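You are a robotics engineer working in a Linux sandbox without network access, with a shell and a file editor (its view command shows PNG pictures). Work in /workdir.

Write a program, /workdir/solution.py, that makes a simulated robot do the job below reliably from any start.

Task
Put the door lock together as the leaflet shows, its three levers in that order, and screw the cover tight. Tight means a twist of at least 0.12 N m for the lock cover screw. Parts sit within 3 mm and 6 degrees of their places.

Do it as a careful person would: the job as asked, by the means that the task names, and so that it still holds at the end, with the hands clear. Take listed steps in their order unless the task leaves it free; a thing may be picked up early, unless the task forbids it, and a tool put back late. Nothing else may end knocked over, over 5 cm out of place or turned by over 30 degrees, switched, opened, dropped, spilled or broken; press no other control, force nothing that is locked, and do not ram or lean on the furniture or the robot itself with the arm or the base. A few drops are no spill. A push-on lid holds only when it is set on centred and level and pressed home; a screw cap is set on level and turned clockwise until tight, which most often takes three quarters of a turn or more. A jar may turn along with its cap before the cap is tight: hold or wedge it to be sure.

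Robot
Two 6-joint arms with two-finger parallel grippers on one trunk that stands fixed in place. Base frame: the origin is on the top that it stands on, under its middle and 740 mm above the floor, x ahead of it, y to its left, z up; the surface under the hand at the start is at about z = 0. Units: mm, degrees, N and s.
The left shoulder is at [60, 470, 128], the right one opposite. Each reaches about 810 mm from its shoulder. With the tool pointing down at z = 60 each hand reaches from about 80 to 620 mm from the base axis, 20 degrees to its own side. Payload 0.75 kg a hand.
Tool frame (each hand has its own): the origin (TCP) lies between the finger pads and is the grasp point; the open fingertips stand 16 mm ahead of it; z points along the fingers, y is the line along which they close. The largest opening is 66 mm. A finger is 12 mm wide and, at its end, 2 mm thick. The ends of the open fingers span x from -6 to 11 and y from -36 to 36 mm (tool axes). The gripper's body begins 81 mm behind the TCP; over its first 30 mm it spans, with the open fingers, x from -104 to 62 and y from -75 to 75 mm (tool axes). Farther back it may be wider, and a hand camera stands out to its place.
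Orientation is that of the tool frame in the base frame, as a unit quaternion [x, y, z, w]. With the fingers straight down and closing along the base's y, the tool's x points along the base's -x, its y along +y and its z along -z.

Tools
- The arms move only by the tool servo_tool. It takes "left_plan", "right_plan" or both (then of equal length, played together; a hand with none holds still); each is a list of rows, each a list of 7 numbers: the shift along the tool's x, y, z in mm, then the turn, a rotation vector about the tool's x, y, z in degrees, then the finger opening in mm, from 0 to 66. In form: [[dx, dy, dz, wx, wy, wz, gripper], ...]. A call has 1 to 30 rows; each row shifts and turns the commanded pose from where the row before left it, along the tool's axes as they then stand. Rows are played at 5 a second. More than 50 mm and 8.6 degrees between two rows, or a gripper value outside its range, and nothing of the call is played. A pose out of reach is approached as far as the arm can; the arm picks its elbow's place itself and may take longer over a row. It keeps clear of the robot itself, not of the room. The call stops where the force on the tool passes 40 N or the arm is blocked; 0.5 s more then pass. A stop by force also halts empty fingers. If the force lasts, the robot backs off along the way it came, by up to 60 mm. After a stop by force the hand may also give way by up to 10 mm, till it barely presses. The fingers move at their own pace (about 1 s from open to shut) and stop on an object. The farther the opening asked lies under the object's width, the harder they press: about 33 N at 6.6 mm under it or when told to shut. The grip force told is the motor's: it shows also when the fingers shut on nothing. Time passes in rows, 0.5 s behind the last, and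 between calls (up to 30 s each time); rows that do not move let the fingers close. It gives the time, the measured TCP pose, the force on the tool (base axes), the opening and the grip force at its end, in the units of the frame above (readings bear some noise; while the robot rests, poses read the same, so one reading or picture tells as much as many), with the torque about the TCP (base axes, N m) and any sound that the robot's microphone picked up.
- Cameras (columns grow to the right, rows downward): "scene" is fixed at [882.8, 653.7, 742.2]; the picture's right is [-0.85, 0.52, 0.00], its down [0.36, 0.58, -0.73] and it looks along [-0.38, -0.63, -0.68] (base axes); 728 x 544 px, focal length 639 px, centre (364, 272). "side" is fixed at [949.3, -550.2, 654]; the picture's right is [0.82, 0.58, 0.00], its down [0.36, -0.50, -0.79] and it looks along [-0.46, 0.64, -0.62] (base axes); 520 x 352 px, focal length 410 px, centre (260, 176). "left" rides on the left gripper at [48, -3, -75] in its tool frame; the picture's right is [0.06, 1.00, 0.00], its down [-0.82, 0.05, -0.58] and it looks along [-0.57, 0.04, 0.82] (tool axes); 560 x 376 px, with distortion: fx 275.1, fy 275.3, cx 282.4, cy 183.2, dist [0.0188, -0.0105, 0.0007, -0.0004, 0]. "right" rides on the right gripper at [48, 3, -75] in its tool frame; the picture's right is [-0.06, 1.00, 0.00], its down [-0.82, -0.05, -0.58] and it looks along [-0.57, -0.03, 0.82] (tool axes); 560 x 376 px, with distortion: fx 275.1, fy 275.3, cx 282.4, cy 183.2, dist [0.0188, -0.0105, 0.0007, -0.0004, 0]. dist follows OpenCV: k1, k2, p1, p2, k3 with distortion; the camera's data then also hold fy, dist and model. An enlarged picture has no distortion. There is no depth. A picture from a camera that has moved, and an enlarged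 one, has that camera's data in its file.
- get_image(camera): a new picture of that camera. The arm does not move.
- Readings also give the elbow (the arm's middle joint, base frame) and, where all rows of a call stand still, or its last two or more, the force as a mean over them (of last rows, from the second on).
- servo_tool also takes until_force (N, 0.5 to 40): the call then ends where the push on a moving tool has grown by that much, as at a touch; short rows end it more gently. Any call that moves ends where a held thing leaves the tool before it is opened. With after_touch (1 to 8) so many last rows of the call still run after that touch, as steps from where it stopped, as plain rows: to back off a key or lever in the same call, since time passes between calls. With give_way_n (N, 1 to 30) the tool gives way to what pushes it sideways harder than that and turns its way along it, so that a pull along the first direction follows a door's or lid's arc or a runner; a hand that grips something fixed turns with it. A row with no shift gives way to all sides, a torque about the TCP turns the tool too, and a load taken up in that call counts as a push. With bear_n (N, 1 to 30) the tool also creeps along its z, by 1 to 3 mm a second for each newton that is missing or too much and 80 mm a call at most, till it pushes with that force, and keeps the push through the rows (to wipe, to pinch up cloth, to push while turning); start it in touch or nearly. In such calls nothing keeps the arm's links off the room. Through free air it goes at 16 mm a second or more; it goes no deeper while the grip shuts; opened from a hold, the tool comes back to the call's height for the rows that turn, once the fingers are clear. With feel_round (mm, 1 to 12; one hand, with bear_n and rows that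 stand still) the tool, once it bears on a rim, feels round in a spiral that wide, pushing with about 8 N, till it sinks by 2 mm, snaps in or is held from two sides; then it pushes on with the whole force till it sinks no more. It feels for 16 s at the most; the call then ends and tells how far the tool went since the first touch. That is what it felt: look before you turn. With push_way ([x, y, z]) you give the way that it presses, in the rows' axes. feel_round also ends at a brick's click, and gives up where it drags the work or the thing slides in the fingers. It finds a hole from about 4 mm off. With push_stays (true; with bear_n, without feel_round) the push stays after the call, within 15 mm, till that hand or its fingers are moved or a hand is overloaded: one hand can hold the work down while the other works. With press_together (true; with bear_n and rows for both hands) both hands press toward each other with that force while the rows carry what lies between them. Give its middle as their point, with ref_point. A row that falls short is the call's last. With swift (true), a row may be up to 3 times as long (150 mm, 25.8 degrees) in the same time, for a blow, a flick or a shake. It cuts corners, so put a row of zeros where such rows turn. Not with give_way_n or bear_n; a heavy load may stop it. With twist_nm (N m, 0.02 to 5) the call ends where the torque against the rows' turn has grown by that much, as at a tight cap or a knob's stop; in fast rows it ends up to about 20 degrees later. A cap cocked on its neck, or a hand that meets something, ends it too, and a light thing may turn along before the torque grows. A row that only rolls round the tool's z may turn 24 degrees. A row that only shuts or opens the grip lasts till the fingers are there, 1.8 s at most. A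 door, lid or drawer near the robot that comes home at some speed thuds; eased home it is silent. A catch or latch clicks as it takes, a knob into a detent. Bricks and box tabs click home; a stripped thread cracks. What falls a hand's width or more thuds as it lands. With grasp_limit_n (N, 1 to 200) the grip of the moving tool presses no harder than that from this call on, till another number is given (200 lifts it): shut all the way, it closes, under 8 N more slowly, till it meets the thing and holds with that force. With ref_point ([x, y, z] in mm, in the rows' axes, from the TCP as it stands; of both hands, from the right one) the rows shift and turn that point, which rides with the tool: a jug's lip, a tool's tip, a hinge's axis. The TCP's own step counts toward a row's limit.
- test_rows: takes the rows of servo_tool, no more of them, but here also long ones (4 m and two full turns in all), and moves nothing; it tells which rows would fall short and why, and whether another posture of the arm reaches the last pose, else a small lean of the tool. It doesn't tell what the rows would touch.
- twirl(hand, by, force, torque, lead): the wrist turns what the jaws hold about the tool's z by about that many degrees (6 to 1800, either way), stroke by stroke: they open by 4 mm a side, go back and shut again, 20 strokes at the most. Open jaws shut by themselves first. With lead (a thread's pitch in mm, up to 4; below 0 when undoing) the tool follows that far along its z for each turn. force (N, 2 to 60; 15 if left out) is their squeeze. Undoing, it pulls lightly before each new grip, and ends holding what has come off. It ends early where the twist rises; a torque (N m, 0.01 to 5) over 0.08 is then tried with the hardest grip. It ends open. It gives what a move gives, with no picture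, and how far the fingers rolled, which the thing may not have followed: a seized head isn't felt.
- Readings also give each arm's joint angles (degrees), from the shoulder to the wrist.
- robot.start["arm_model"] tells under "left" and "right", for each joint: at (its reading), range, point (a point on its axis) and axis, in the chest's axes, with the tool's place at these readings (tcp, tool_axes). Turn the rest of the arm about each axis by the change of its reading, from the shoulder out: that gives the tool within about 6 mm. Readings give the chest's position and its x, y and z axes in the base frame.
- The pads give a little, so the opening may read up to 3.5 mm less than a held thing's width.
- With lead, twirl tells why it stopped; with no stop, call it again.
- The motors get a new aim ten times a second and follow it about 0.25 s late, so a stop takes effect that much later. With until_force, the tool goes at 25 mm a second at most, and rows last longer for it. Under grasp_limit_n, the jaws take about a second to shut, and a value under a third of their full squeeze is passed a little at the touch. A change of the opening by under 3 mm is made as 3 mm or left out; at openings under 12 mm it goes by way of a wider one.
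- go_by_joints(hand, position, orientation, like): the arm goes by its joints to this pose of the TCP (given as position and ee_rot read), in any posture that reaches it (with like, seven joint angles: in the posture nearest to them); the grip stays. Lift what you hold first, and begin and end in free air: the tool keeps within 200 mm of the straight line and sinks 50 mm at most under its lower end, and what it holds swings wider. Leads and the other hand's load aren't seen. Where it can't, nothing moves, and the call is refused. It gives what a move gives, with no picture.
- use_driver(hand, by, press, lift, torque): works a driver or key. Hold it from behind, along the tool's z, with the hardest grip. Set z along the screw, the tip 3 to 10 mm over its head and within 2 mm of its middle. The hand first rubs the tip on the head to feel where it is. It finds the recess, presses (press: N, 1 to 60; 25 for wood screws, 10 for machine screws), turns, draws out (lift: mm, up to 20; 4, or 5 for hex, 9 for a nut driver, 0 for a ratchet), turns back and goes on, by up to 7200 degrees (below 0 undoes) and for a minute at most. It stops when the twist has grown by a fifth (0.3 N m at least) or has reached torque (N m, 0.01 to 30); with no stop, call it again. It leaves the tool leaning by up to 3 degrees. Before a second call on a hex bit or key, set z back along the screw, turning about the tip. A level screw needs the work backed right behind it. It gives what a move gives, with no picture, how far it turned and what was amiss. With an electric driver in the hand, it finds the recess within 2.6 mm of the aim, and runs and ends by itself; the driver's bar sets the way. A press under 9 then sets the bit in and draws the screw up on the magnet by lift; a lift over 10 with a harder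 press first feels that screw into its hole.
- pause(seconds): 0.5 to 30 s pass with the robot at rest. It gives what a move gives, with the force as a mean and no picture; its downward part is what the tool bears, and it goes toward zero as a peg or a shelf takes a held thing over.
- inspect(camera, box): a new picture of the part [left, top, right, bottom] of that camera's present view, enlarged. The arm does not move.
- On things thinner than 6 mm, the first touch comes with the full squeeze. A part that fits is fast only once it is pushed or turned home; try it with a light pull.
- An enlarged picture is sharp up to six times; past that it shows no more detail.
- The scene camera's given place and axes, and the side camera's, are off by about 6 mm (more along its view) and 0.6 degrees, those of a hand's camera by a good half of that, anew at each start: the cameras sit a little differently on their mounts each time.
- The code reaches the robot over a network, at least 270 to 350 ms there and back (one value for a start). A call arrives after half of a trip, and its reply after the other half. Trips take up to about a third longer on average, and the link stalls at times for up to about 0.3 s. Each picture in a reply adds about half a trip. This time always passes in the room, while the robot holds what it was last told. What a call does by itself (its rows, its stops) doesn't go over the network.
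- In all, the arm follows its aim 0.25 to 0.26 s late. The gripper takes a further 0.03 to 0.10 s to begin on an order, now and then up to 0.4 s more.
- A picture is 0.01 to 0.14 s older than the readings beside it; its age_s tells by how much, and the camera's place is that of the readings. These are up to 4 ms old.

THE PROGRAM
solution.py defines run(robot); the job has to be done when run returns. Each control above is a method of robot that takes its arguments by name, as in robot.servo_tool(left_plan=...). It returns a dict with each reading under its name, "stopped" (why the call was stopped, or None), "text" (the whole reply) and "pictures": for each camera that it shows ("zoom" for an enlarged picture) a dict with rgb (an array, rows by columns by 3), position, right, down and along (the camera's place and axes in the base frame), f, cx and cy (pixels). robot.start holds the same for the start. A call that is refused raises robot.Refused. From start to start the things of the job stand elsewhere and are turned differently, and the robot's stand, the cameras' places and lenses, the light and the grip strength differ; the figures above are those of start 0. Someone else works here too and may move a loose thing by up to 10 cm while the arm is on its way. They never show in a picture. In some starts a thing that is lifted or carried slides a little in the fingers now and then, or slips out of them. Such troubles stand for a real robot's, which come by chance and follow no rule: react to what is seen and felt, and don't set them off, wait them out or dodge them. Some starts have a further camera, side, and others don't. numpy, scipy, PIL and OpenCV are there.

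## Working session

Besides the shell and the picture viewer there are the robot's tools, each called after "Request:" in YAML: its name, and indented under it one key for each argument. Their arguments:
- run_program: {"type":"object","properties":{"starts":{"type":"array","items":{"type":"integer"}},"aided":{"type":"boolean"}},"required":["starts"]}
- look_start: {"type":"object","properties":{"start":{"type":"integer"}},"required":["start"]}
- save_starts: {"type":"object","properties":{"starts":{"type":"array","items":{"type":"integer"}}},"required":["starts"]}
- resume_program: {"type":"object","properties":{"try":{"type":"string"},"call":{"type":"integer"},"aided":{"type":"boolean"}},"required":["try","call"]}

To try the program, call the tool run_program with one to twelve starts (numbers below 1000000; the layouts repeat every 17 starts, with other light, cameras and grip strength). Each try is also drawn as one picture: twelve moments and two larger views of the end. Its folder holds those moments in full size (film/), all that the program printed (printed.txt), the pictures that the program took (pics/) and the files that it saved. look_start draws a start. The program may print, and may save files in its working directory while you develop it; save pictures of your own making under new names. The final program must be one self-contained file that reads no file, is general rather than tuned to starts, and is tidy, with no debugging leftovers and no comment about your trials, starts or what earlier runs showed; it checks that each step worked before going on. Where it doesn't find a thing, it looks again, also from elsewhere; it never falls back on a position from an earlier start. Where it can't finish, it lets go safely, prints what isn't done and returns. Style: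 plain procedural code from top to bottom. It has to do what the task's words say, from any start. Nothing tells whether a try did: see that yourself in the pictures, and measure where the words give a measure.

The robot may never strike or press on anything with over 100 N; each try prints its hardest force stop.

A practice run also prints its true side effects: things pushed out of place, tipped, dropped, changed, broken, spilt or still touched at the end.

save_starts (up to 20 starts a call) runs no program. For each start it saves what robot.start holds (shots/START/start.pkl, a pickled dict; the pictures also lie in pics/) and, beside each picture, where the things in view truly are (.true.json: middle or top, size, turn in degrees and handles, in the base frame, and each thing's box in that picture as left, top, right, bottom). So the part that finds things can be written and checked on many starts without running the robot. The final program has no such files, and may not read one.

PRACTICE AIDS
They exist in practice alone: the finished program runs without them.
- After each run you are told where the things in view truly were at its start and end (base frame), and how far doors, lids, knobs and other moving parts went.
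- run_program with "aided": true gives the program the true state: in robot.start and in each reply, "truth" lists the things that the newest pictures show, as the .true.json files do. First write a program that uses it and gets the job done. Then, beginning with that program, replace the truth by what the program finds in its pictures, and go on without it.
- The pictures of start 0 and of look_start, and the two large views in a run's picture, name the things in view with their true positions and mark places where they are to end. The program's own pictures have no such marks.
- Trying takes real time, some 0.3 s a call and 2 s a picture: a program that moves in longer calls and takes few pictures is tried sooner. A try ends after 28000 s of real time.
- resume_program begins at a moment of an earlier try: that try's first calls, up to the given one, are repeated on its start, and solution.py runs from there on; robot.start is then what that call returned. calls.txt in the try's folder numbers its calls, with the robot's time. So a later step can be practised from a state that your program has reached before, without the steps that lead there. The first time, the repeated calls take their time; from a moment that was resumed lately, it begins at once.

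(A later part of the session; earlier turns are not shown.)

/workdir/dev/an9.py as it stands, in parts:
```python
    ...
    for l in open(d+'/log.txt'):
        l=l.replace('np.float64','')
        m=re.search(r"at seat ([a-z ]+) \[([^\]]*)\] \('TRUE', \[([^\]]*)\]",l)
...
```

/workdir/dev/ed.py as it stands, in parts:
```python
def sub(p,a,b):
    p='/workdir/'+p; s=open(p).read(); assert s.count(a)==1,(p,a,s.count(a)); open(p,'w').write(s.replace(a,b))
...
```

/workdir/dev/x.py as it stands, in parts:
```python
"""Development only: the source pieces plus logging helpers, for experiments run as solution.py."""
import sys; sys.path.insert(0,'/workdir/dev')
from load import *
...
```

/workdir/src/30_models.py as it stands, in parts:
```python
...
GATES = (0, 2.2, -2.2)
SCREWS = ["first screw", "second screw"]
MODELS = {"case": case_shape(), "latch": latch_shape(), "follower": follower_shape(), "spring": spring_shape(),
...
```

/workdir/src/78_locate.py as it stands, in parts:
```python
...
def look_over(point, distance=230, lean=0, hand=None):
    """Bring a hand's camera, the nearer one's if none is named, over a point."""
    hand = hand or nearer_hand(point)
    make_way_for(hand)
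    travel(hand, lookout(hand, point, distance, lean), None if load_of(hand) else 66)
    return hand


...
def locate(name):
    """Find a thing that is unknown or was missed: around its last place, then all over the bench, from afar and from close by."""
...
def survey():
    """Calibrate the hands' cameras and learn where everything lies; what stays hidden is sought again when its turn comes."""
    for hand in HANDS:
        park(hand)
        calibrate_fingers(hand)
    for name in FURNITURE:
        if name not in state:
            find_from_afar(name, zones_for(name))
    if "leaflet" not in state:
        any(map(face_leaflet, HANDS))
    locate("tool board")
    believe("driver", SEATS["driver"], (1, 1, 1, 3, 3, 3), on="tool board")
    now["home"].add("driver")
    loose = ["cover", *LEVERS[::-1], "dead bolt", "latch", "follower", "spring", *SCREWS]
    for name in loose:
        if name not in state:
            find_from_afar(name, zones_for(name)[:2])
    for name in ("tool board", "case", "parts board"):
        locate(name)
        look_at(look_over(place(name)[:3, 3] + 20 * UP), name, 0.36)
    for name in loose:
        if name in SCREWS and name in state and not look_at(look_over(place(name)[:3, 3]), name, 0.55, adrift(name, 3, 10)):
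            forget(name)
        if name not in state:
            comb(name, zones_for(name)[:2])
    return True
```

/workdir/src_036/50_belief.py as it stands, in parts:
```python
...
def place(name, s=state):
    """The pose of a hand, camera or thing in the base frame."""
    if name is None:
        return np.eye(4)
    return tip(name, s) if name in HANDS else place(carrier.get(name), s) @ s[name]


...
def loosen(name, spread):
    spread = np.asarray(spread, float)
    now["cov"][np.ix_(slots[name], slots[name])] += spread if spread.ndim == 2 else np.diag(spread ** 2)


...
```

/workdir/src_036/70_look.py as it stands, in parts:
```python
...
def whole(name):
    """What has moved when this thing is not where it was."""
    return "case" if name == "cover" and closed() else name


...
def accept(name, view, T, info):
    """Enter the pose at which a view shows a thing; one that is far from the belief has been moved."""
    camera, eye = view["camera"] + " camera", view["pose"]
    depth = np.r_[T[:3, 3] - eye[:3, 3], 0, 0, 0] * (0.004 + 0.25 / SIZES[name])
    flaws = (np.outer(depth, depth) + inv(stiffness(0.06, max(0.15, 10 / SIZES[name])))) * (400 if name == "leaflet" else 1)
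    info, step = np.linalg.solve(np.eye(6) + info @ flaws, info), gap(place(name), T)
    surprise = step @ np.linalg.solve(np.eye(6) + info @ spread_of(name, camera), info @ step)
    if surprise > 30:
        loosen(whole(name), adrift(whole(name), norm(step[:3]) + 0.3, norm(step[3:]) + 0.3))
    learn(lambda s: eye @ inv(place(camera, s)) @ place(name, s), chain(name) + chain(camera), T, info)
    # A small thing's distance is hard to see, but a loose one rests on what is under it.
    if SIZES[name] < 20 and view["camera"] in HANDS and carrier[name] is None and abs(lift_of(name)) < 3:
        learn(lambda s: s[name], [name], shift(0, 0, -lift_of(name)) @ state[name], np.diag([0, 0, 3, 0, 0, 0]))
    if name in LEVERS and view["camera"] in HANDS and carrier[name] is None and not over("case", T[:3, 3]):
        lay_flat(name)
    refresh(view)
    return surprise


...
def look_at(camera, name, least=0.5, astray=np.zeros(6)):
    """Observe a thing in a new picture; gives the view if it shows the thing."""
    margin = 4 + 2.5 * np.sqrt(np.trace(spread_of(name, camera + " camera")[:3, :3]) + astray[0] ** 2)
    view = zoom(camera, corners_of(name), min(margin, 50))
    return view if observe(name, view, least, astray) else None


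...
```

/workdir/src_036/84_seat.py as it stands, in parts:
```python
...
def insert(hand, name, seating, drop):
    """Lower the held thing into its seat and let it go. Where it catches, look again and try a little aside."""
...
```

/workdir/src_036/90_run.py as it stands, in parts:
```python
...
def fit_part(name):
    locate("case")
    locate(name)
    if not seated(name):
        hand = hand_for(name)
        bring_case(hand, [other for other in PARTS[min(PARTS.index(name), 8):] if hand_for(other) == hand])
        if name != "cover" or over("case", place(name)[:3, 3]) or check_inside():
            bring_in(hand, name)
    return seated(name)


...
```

```bash
cd /workdir; cat > /tmp/e.py <<'E'
import sys; sys.path.insert(0,'/workdir/dev')
from ed import *
sub('src/78_locate.py','''    for name in ("tool board", "case", "parts board"):
        locate(name)
        look_at(look_over(place(name)[:3, 3] + 20 * UP), name, 0.36)
''','''    locate("case")
    for hand, board in (("right", "parts board"), ("left", "tool board")):
        # A whole, clear view of the case tells by how much the arm's joints read wrong.
        any(look_at(look_over(place("case")[:3, 3] + 20 * UP, 250, lean, hand), "case", 0.48) for lean in (0, 25, 45))
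        locate(board)
        look_at(look_over(place(board)[:3, 3] + 20 * UP), board, 0.36)
''')
sub('src/70_look.py','''norm(step[3:]) + 0.3))
''','''norm(step[3:]) + 0.3))
        # Furniture stays level, so a tilt is the arm's error.
        if whole(name) in FURNITURE and view["camera"] in HANDS:
            loosen(view["camera"], np.repeat([0.3, 0, 0], 6) * norm(step[3:5]))
''')
E
python /tmp/e.py; grep -E "seat_plan|at seat|sink|observe|best_grip|saw (first|second)" runs/036_start205/log.txt | awk '$1>935 && $1<1008' | sed -e 's/np.float64//g; s/  */ /g; s/\[ /[/g; s/first screw//; s/observe//; s/surprise/s/; s/support//' | cut -c1-135
```

```text
 937.4  #260 cover left True 
 959.0  #261 case left True 
 959.0 saw  left step [0.38 -0.55 0.95 0.47 -1.5 1.41] s 2  0.37
 959.0  #262  left True 
 959.0  #263 case scene True 
 959.0 saw  scene step [-0.03 0.02 -0.09 -0.27 0.19 0.02] s 0  0.77
 959.0  #264  scene True 
 959.0  #265 case side True 
 959.0 saw  side step [0.11 0.12 0.1 -0.12 0.15 0.01] s 0  0.72
 959.0  #266  side True 
 963.1  #267 cover left True 
 966.4  #268 cover left True 
 987.6  #269 cover left True 
1007.3  #270 case left True 
1007.3  #271  left False share 0.23 len 949
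```

```bash
cd /workdir; ls; cat solution.py; wc src/*.py; ls runs | tail -15
```

```text
__pycache__
case_ba.pkl
dev
leaf.py
m1.png
m2.png
m3.png
mont.py
pics
plotlay.py
runs
shots
solution.py
src
src_028
src_029
src_033
src_035
src_036
start0
import sys,os; sys.path.insert(0,'/workdir/dev')
from x import *
def run(robot):
    if int(os.getcwd().split('start')[-1]) in (206,209,210,214): del robot.start['pictures']['side']
    go(robot)
    93    252   1934 src/10_geometry.py
   103    675   4879 src/20_solids.py
   204   1562  10908 src/30_models.py
   171   1158   8616 src/40_fit.py
   130    857   6868 src/45_search.py
   147    908   6207 src/50_belief.py
   146    828   6568 src/60_arm.py
   172   1205   8865 src/70_look.py
   129    959   6692 src/72_find.py
   143    869   6485 src/75_paths.py
   117    700   5379 src/78_locate.py
   151   1310   9158 src/80_grips.py
   116    699   5133 src/82_pick.py
   124   1013   7323 src/83_regrasp.py
   133    818   6217 src/84_seat.py
   140   1028   7940 src/86_case.py
   116    703   5287 src/88_drive.py
   186    859   7353 src/90_run.py
  2521  16403 121812 total
035_start201
035_start202
035_start203
036_start204
036_start205
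036_start206
036_start207
036_start208
036_start209
036_start210
036_start211
036_start214
036_start215
036_start217
036_start219
```

```bash
cd /workdir; cat src/90_run.py; cat dev/x.py
```

```text
# ---------------------------------------------------------------- the job


def hand_for(name):
    if name not in state:
        return "left" if name in ("cover", "driver", *SCREWS) else "right"
    return nearer_hand((2 * place(name) + place("case"))[:3, 3] / 3)


def choose_grip(hand, name, spot):
    """The best grip on a thing, and what each grip would cost from the next time that it is put down."""
    plans = [seat_costs(hand, name)]
    grip = best_grip(hand, name, GRIPS[name], plans[0])
    while grip["cost"] > len(plans) * TOLL + 1.5 and len(plans) < 4:
        plans.append(detour_costs(hand, name, spot, plans[-1]))
        grip = best_grip(hand, name, GRIPS[name], plans[-1])
    return grip, plans[-2:][0]


def shift_about(hand, name, fumbles):
    """Get a thing that offers no proper grip to lie better: take the case away from it, pinch it anyhow, or rake it."""
    T = place(name)
    if name not in now["hemmed"] and apart(MODELS[name], T, MODELS["case"], place("case"), 50) < 50 and not over("case", T[:3, 3]):
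        now["fumbles"][name] = fumbles
        return now["hemmed"].add(name)
    grip = dict(best_grip(hand, name, rough_grips(name), 0), least=0.8)
    if grip["cost"] == np.inf or fumbles % 2:
        rake(hand, name)
    pick(hand, name, grip)
    set_aside(hand, name)


def bring_in(hand, name):
    """Pick a thing up and seat it; where no grip serves for both, put it down so that it lies better."""
    look_over(place(name)[:3, 3], hand=hand)
    look_at_furniture(hand, place(name)[:3, 3], 40)
    examine(hand, name)
    if judge(name):
        return
    spot, fumbles = free_spot(hand, name), now["fumbles"].get(name, 0)
    grip, later = choose_grip(hand, name, spot)
    now["fumbles"][name] = fumbles + 1
    if grip["cost"] == np.inf or fumbles % 4 > 1:
        return shift_about(hand, name, fumbles)
    pick(hand, name, grip)
    cost, seating, drop = seat_plan(hand, name, seatings(name))
    detour, T = put_plan(hand, name, spot, later) if cost > TOLL else (np.inf, None)
    if detour < cost:
        put_down(hand, name, T)
    elif cost == np.inf:
        raise Trouble("the %s cannot be seated as it lies in the fingers" % name)
    else:
        insert(hand, name, seating, drop)
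        review(hand, name)


def fit_part(name):
    locate("case")
    locate(name)
    if not seated(name):
        hand = hand_for(name)
        bring_case(hand, [other for other in PARTS[min(PARTS.index(name), 8):] if hand_for(other) == hand])
        if name != "cover" or over("case", place(name)[:3, 3]) or check_inside():
            bring_in(hand, name)
    return seated(name)


def check_inside():
    """Before the cover hides them, see that the parts which nothing holds down are still in their seats."""
    doubtful = [name for name in ("latch", "follower", "spring", LEVERS[-1]) if seated(name)]
    for distance, lean in ((230, 0), (170, 32)):
        if doubtful:
            hand = look_over(place("case")[:3, 3] + 30 * UP, distance, lean)
            insist(hand, "case", 0.42, adrift("case", 2, 2))
            doubtful = [name for name in doubtful if not (look_at(hand, name, 0.42, adrift(name, 1, 3)) and judge(name))]
    now["missed"].update({name: place(name)[:3, 3] for name in doubtful})
    return all(map(fit_part, PARTS[:7]))


def fit_screw(name):
    if not (fit_part("cover") and fit_part(name)):
        return False
    if standing(name) > 0.5:
        hand = hand_for("driver")
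        bring_case(hand, SCREWS)
        run_down(hand, name)
    return seated(name) and standing(name) < 0.5


def stow_driver():
    """Have the driver stand in its block."""
    if "driver" in now["missed"]:
        now["missed"]["tool board"] = place("tool board")[:3, 3]
        locate("tool board")
        block = (place("tool board") @ SEATS["driver"])[:3, 3]
        if find_in_seat("driver", look_over(block + 50 * UP), block):
            del now["missed"]["driver"]
    locate("driver")
    if not seated("driver"):
        bring_in(nearer_hand(place("driver")[:3, 3]), "driver")
    return seated("driver")


def tighten_screws():
    """Fetch the driver, give each screw its twist and put the driver back."""
    if not (all(map(fit_screw, SCREWS)) and stow_driver()):
        return False
    hand = hand_for("driver")
    bring_case(hand, SCREWS)
    make_way_for(hand)
    grip = best_grip(hand, "driver", GRIPS["driver"], FROM_BEHIND)
    if grip["cost"] == np.inf:
        miss("driver", "offers the %s hand no grip" % hand)
    pick(hand, "driver", grip)
    for screw in SCREWS * 4:
        if screw not in now["tight"] and drive(hand, screw) >= TWIST:
            now["tight"].add(screw)
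    recover()
    return len(now["tight"]) == len(SCREWS)


def recover():
    """Set down what a hand still holds and bring both hands clear."""
    for hand in HANDS:
        load = load_of(hand)
        if load and width_of(hand) < 0.5:
            now["missed"][load] = place(load)[:3, 3]
            forget(load)
        elif load:
            glide(hand, shift(0, 0, max(75 - corners_of(load)[:, 2].min(), 0)) @ tip(hand), 8, free=False)
            set_aside(hand, load)
        if not load_of(hand) and room(gripper(width_of(hand)), tip(hand), surroundings()) < 15:
            let_go(hand, max(width_of(hand) + 6, opening[hand]))


def set_aside(hand, name):
    """Put the driver into its block if it will go, and anything else down on a free spot in any way that the hand can."""
    if name == "driver" and now["fumbles"].get(name, 0) < 3:
        now["fumbles"][name] = now["fumbles"].get(name, 0) + 1
        locate("tool board")
        if seat_plan(hand, name, SEATS[name][None])[0] < np.inf:
            now["witnesses"].discard(other_hand(hand))
            insert(hand, name, SEATS[name], 0)
            return review(hand, name)
    spot = free_spot(hand, name)
    T = put_plan(hand, name, spot, np.zeros(len(GRIPS[name][0])))[1]
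    if T is None:
        T = spot @ on_bench(name, frame(place(name)[:3, :3]))
        T = shift(0, 0, max(2 - apply(T @ inv(state[name]), gripper(width_of(hand))["corners"])[:, 2].min(), 0)) @ T
    put_down(hand, name, T)


def withdraw():
    for hand in HANDS:
        park(hand)
    return True


def persist(step, *arguments, tries=20, seconds=1200):
    """Repeat a step until it tells that its work is done. Gives None then, else the reason for its failure."""
    reason, end = "it did not come right", now["reading"]["time_s"] + seconds
    while tries and now["reading"]["time_s"] < end:
        tries -= 1
        try:
            recover()
            if step(*arguments):
                return None
        except Exception as trouble:
            reason = trouble
    return reason


STEPS = [("finding the parts", survey), *[("fitting the " + name, fit_part, name) for name in PARTS[:8]],
         *[("fitting the " + name, fit_screw, name) for name in SCREWS],
         ("tightening the screws", tighten_screws), ("putting the driver back", stow_driver)]


def run(robot):
    wake(robot)
    for k, (_, step, *arguments) in enumerate(STEPS):
        reason = persist(step, *arguments)
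        if reason:
            print("Not done: %s (%s)." % ("; ".join(title for title, *_ in STEPS[k:]), reason))
            break
    if persist(withdraw, tries=4):
        print("Not done: bringing the hands clear.")
"""Development only: the source pieces plus logging helpers, for experiments run as solution.py."""
import sys; sys.path.insert(0,'/workdir/dev')
from load import *
import time,pickle,traceback
LOG=None
def log(*a):
    global LOG
    if LOG is None: LOG=open('log.txt','w')
    print('%6.1f'%(now['reading']['time_s'] if 'reading' in now else 0),*[np.round(x,2) if isinstance(x,(float,np.ndarray)) else x for x in a],file=LOG,flush=True)
NAMES={'rim lock case':'case','latch bolt':'latch','latch spring':'spring','spindle follower':'follower','dead bolt':'dead bolt','brass lock lever':'brass lever','blued lock lever':'blued lever','copper lock lever':'copper lever','lock cover':'cover','lock leaflet':'leaflet','short screwdriver':'driver','lock cover board':'tool board','lock parts board':'parts board','lock cover screw':'screw'}
def flat_of(T): return np.r_[T[:3,3],heading(T[:3,0]),angle(T[:3,2],UP)]
shots=[0]
def snap(view,names,tag=''):
    im=draw(view,[(MODELS[n],place(n)) for n in names if n in state],1)
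    shots[0]+=1; cv2.putText(im,'%d %s'%(shots[0],tag),(4,16),0,.5,(255,255,0),1); Image.fromarray(im).save('v%03d.jpg'%shots[0],quality=88)
_accept=accept; __all__=None; del __all__
def accept(name,view,T,info):
    step=gap(place(name),T); s=_accept(name,view,T,info)
    log('  saw',name,view['camera'],'step',step,'surprise %.0f'%s,'support %.2f'%support(MODELS[name],place(name),view,neighbours(name))[0]); return s
import load as _l; _l.accept=accept
def seed(robot):
    """Park, calibrate, and take the furniture from the truth."""
    wake(robot)
    for h in HANDS: park(h); calibrate_fingers(h)
    truth=list(robot.start['truth'])
    for cam in robot.start['pictures']:
        if cam not in HANDS: truth+=[t for t in robot.get_image(camera=cam)['truth'] if t['name'] not in [u['name'] for u in truth]]
    for t in truth:
        if NAMES.get(t['name']) in FURNITURE: believe(NAMES[t['name']],truth_pose(t),(2,2,.2,.05,.05,1))
        if NAMES.get(t['name'])=='driver': believe('driver',shift(*t['centre'][:2],12)@rz(t['yaw']+95),(5,5,2,2,2,5))
    for cam in robot.start['pictures']:
        if cam in HANDS: continue
        for n in FURNITURE[:3]:
            if n in state: observe(n,zoom(cam,corners_of(n),20),.35)
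    return truth
def tell(h,tag=''):
    r=now['reading']; log(tag,h,tip(h)[:3,3],'F',np.array(r[h+'_contact_force']),'M',np.array(r[h+'_wrist_torque']),'w',r[h+'_gripper_width'],r[h+'_grasp_force'],r['stopped'])
def traced(fn,fmt):
    """Replace a source function by one that logs its result."""
    f=getattr(_l,fn)
    def g(*a,**k):
        r=f(*a,**k); fmt(r,*a,**k); return r
    setattr(_l,fn,g); globals()[fn]=g
traced('search',lambda r,name,view,point,att: log('    search',name,view['camera'],point[:2].round(),len(att),'score %.2f'%r[0],flat_of(r[1])))
def tile(view,name,tag=''):
    im=cv2.resize(draw(view,[(MODELS[name],place(name))],2,crop=30),(280,210),interpolation=cv2.INTER_AREA); cv2.putText(im,tag,(3,12),0,.4,(255,255,0),1); return im
def wrapped(fn,before=None,after=None):
    f=getattr(_l,fn)
    def g(*a,**k):
        if before: before(*a,**k)
        try: r=f(*a,**k)
        except Trouble as e: log('!!',fn,e); raise
        except Exception as e:
            if not hasattr(e,'told'): e.told=1; log('!! CRASH',fn,traceback.format_exc()[-900:])
            raise
        if after: after(r,*a,**k)
        return r
    setattr(_l,fn,g); globals()[fn]=g
TILES=[]
def keep(view,names,tag='',size=(400,270)):
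    im=draw(view,[(MODELS[n],place(n)) for n in names if n in state],1) if 0 else view['rgb'].copy()
    for i,n in enumerate(names):
        if n in state: im=draw(view,[(MODELS[n],place(n))],1,neighbours(n),im)
    shots[0]+=1; cv2.putText(im,'%d %s'%(shots[0],tag),(4,18),0,.65,(255,255,0),2); Image.fromarray(im).save('v%03d.jpg'%shots[0],quality=85); return shots[0]
def _obs(r,name,view,*a,**k):
    n=keep(view,[name],name+(' ok' if r else ' NO')); log('  observe #%d'%n,name,view['camera'],r,'' if r else 'share %.2f len %d'%tuple(now['last'][:2]))
wrapped('match',after=lambda r,*a,**k: now.__setitem__('last',r))
wrapped('observe',after=_obs)
wrapped('enter',after=lambda r,name,view,*a: log('ENTER #%d'%keep(view,[name],'enter '+name),name,view['camera'],flat_of(place(name))))
_calls=[0]
wrapped('send',after=lambda r,*a,**k: _calls.__setitem__(0,_calls[0]+1))
wrapped('settle',before=lambda *a,**k: now.__setitem__('c0',_calls[0]),after=lambda r,hand,T,*a,**k: log('  settle',r,'calls',_calls[0]-now['c0'],gap(tip(hand),T)))
wrapped('grasp',after=lambda r,hand,*a: tell(hand,'  grasp'))
wrapped('best_grip',after=lambda r,hand,name,G,*a,**k: len(a)<2 and log('best_grip',hand,name,'ROUGH'*(G is not GRIPS[name]),float(r['cost']),*(('w',r['width'],r['opening'],'lean %.0f'%angle((place(name)@r['pose'])[:3,2],-UP),r['pose'][:3,3]) if 'pose' in r else ())))
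def seat_err(name):
    return min((gap(SEATS[name]@a,inv(place(BASES[name]))@place(name)) for a in ALIKE.get(name,[np.eye(4)])),key=lambda g:norm(g[3:]))
def _play(r,hand,path,*a,**k):
    if now.get('insink') and load_of(hand): log('     sink',now['insink'],seat_err(now['insink']),'F',np.array(r[hand+'_contact_force']),true_seat(now['insink']))
wrapped('play',after=_play)
wrapped('sink',before=lambda hand,*a: now.__setitem__('insink',load_of(hand)),after=lambda r,*a: now.pop('insink'))
wrapped('slide_case',after=lambda r,step,pivot: log('   drag step',step[[0,1,5]],'case',flat_of(place('case'))[[0,1,3]],'F',np.array(now['reading'][now['hand']+'_contact_force'])))
wrapped('drag_case',before=lambda hand,handle,k,route: (now.__setitem__('hand',hand),log('DRAG',hand,handle,flat_of(place('case'))[[0,1,3]],'->',flat_of(route[-1])[[0,1,3]],len(route))),after=lambda r,*a: log('DRAGGED',flat_of(place('case'))[[0,1,3]]))
wrapped('seat_plan',after=lambda r,hand,name,*a: log('seat_plan',name,'cost %.2f drop %.1f lean %.0f'%(r[0],r[2],angle((r[1]@inv(state[name]))[:3,2],-UP))))
wrapped('put_plan',after=lambda r,hand,name,*a: log('put_plan',name,'cost %.2f'%r[0],r[1] is not None and flat_of(r[1])))
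wrapped('put_down',before=lambda hand,name,T: log('PUT DOWN',name,flat_of(T)))
wrapped('look_at_seat',after=lambda r,hand,name: log('  at seat',name,seat_err(name),true_seat(name)))
wrapped('review',after=lambda r,hand,name: log('REVIEW',name,seated(name),seat_err(name)))
wrapped('locate',before=lambda name: (name not in state or name in now['missed']) and log('LOCATE',name,now['missed'].get(name)))
wrapped('rake',before=lambda hand,name: log('RAKE',name,flat_of(place(name)),true_of(name)))
wrapped('draw_out',before=lambda hand: now.__setitem__('z0',tip(hand)[2,3]),after=lambda r,hand: log('  drawn out',tip(hand)[2,3]-now['z0']))
for _n in ('examine','fit_part','recover','survey','fit_screw','bring_in','run_down','tighten_screws','stow_driver','withdraw'): wrapped(_n)
TABLES=('state','slots','carrier','shoulder','joints','opening','command','bias','doubt')
def checkpoint(tag):
    n=now['robot'].n
    pickle.dump(({k:v for k,v in now.items() if k!='robot'},{t:getattr(_l,t) for t in TABLES},n),open('cp_%s.pkl'%tag.replace(' ','_'),'wb')); log('CHECKPOINT',tag,'call',n,'cpu %.0f'%time.process_time())
def restore(robot,run,tag):
    a,b,n=pickle.load(open('/workdir/runs/%s/cp_%s.pkl'%(run,tag),'rb')); now.update({'home':set(),'fumbles':{},'hemmed':set(),**a},robot=robot); robot.n=n
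    for t in TABLES: getattr(_l,t).update(b[t])
def true_of(name):
    """The truth's entry nearest to the believed place of a thing."""
    c=apply(place(name),MIDDLES[name]); ts=[t for t in now['reading'].get('truth',[]) if NAMES.get(t['name'])==name.split()[-1] or NAMES.get(t['name'])==name]
    t=min(ts,key=lambda t:norm(t['centre']-c),default=None)
    return t and (t['centre'],t['yaw'],t['tilt'])
def true_seat(name):
    """The true middle of a thing relative to its seat, in the base's frame."""
    a,b=true_of(name),true_of(BASES[name])
    return a and b and ('TRUE',(apply(inv(shift(*b[0][:2],0)@rz(b[1])),a[0])-apply(SEATS[name],MIDDLES[name])).round(1).tolist(),'tilt',a[2])
wrapped('turn_wrist',after=lambda r,hand,d: d>0 and log('  stroke',int(d),'w',now['reading'][hand+'_gripper_width'],'z %.1f'%tip(hand)[2,3],[true_of(s) for s in SCREWS if s in state and carrier[s]=='case'],true_of('case')))
def _drive(r,hand,screw): log('DRIVE',screw,'twist %.2f'%r,now.pop('tw'),true_of(screw),true_of('case'))
wrapped('drive',before=lambda hand,screw: (now.update(tw=[],sc=screw),log('drive from',true_of(screw),true_of('case'),'standing %.1f'%standing(screw))),after=_drive)
wrapped('send',after=lambda r,hand,*a,**k: 'tw' in now and tip(hand)[2,3]<116 and now['tw'].append((round(r[hand+'_wrist_torque'][2]*100),round(r[hand+'_contact_force'][2]),*(place('driver')[:3,3]-hole_of(now['sc'],4.1)).round(1).tolist())))
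def _inside(r,*a):
    for n in PARTS[:7]: log('INSIDE',n,true_seat(n),(true_of(n) and true_of('case') and wrap(true_of(n)[1]-true_of('case')[1])))
wrapped('check_inside',after=_inside)
def go(robot,run=None,first=0,last=99,prepare=None):
    """The whole job with checkpoints; or its rest from the checkpoint before step `first` of an earlier run."""
    robot=rec.Rec(robot); t0=time.time()
    if run: restore(robot,run,str(first))
    else: wake(robot)
    if prepare:
        take_reading(robot.start)
        for h in HANDS: lose_track(h); opening[h]=width_of(h)
        prepare()
    try:
        for k,(title,step,*arguments) in enumerate(STEPS):
            if not first<=k<last: continue
            log('====',k,title,'real %.0f'%(time.time()-t0)); checkpoint(str(k))
            reason=persist(getattr(_l,step.__name__) if step.__name__!='g' else step,*arguments)
            if reason: log('GAVE UP',title,reason); print('GAVE UP',title,reason); break
        log('==== END',persist(withdraw,tries=4),'real %.0f'%(time.time()-t0),'cpu %.0f'%time.process_time())
    except Exception:
        log('CRASH',traceback.format_exc()); print('CRASH',traceback.format_exc()[-300:])
```

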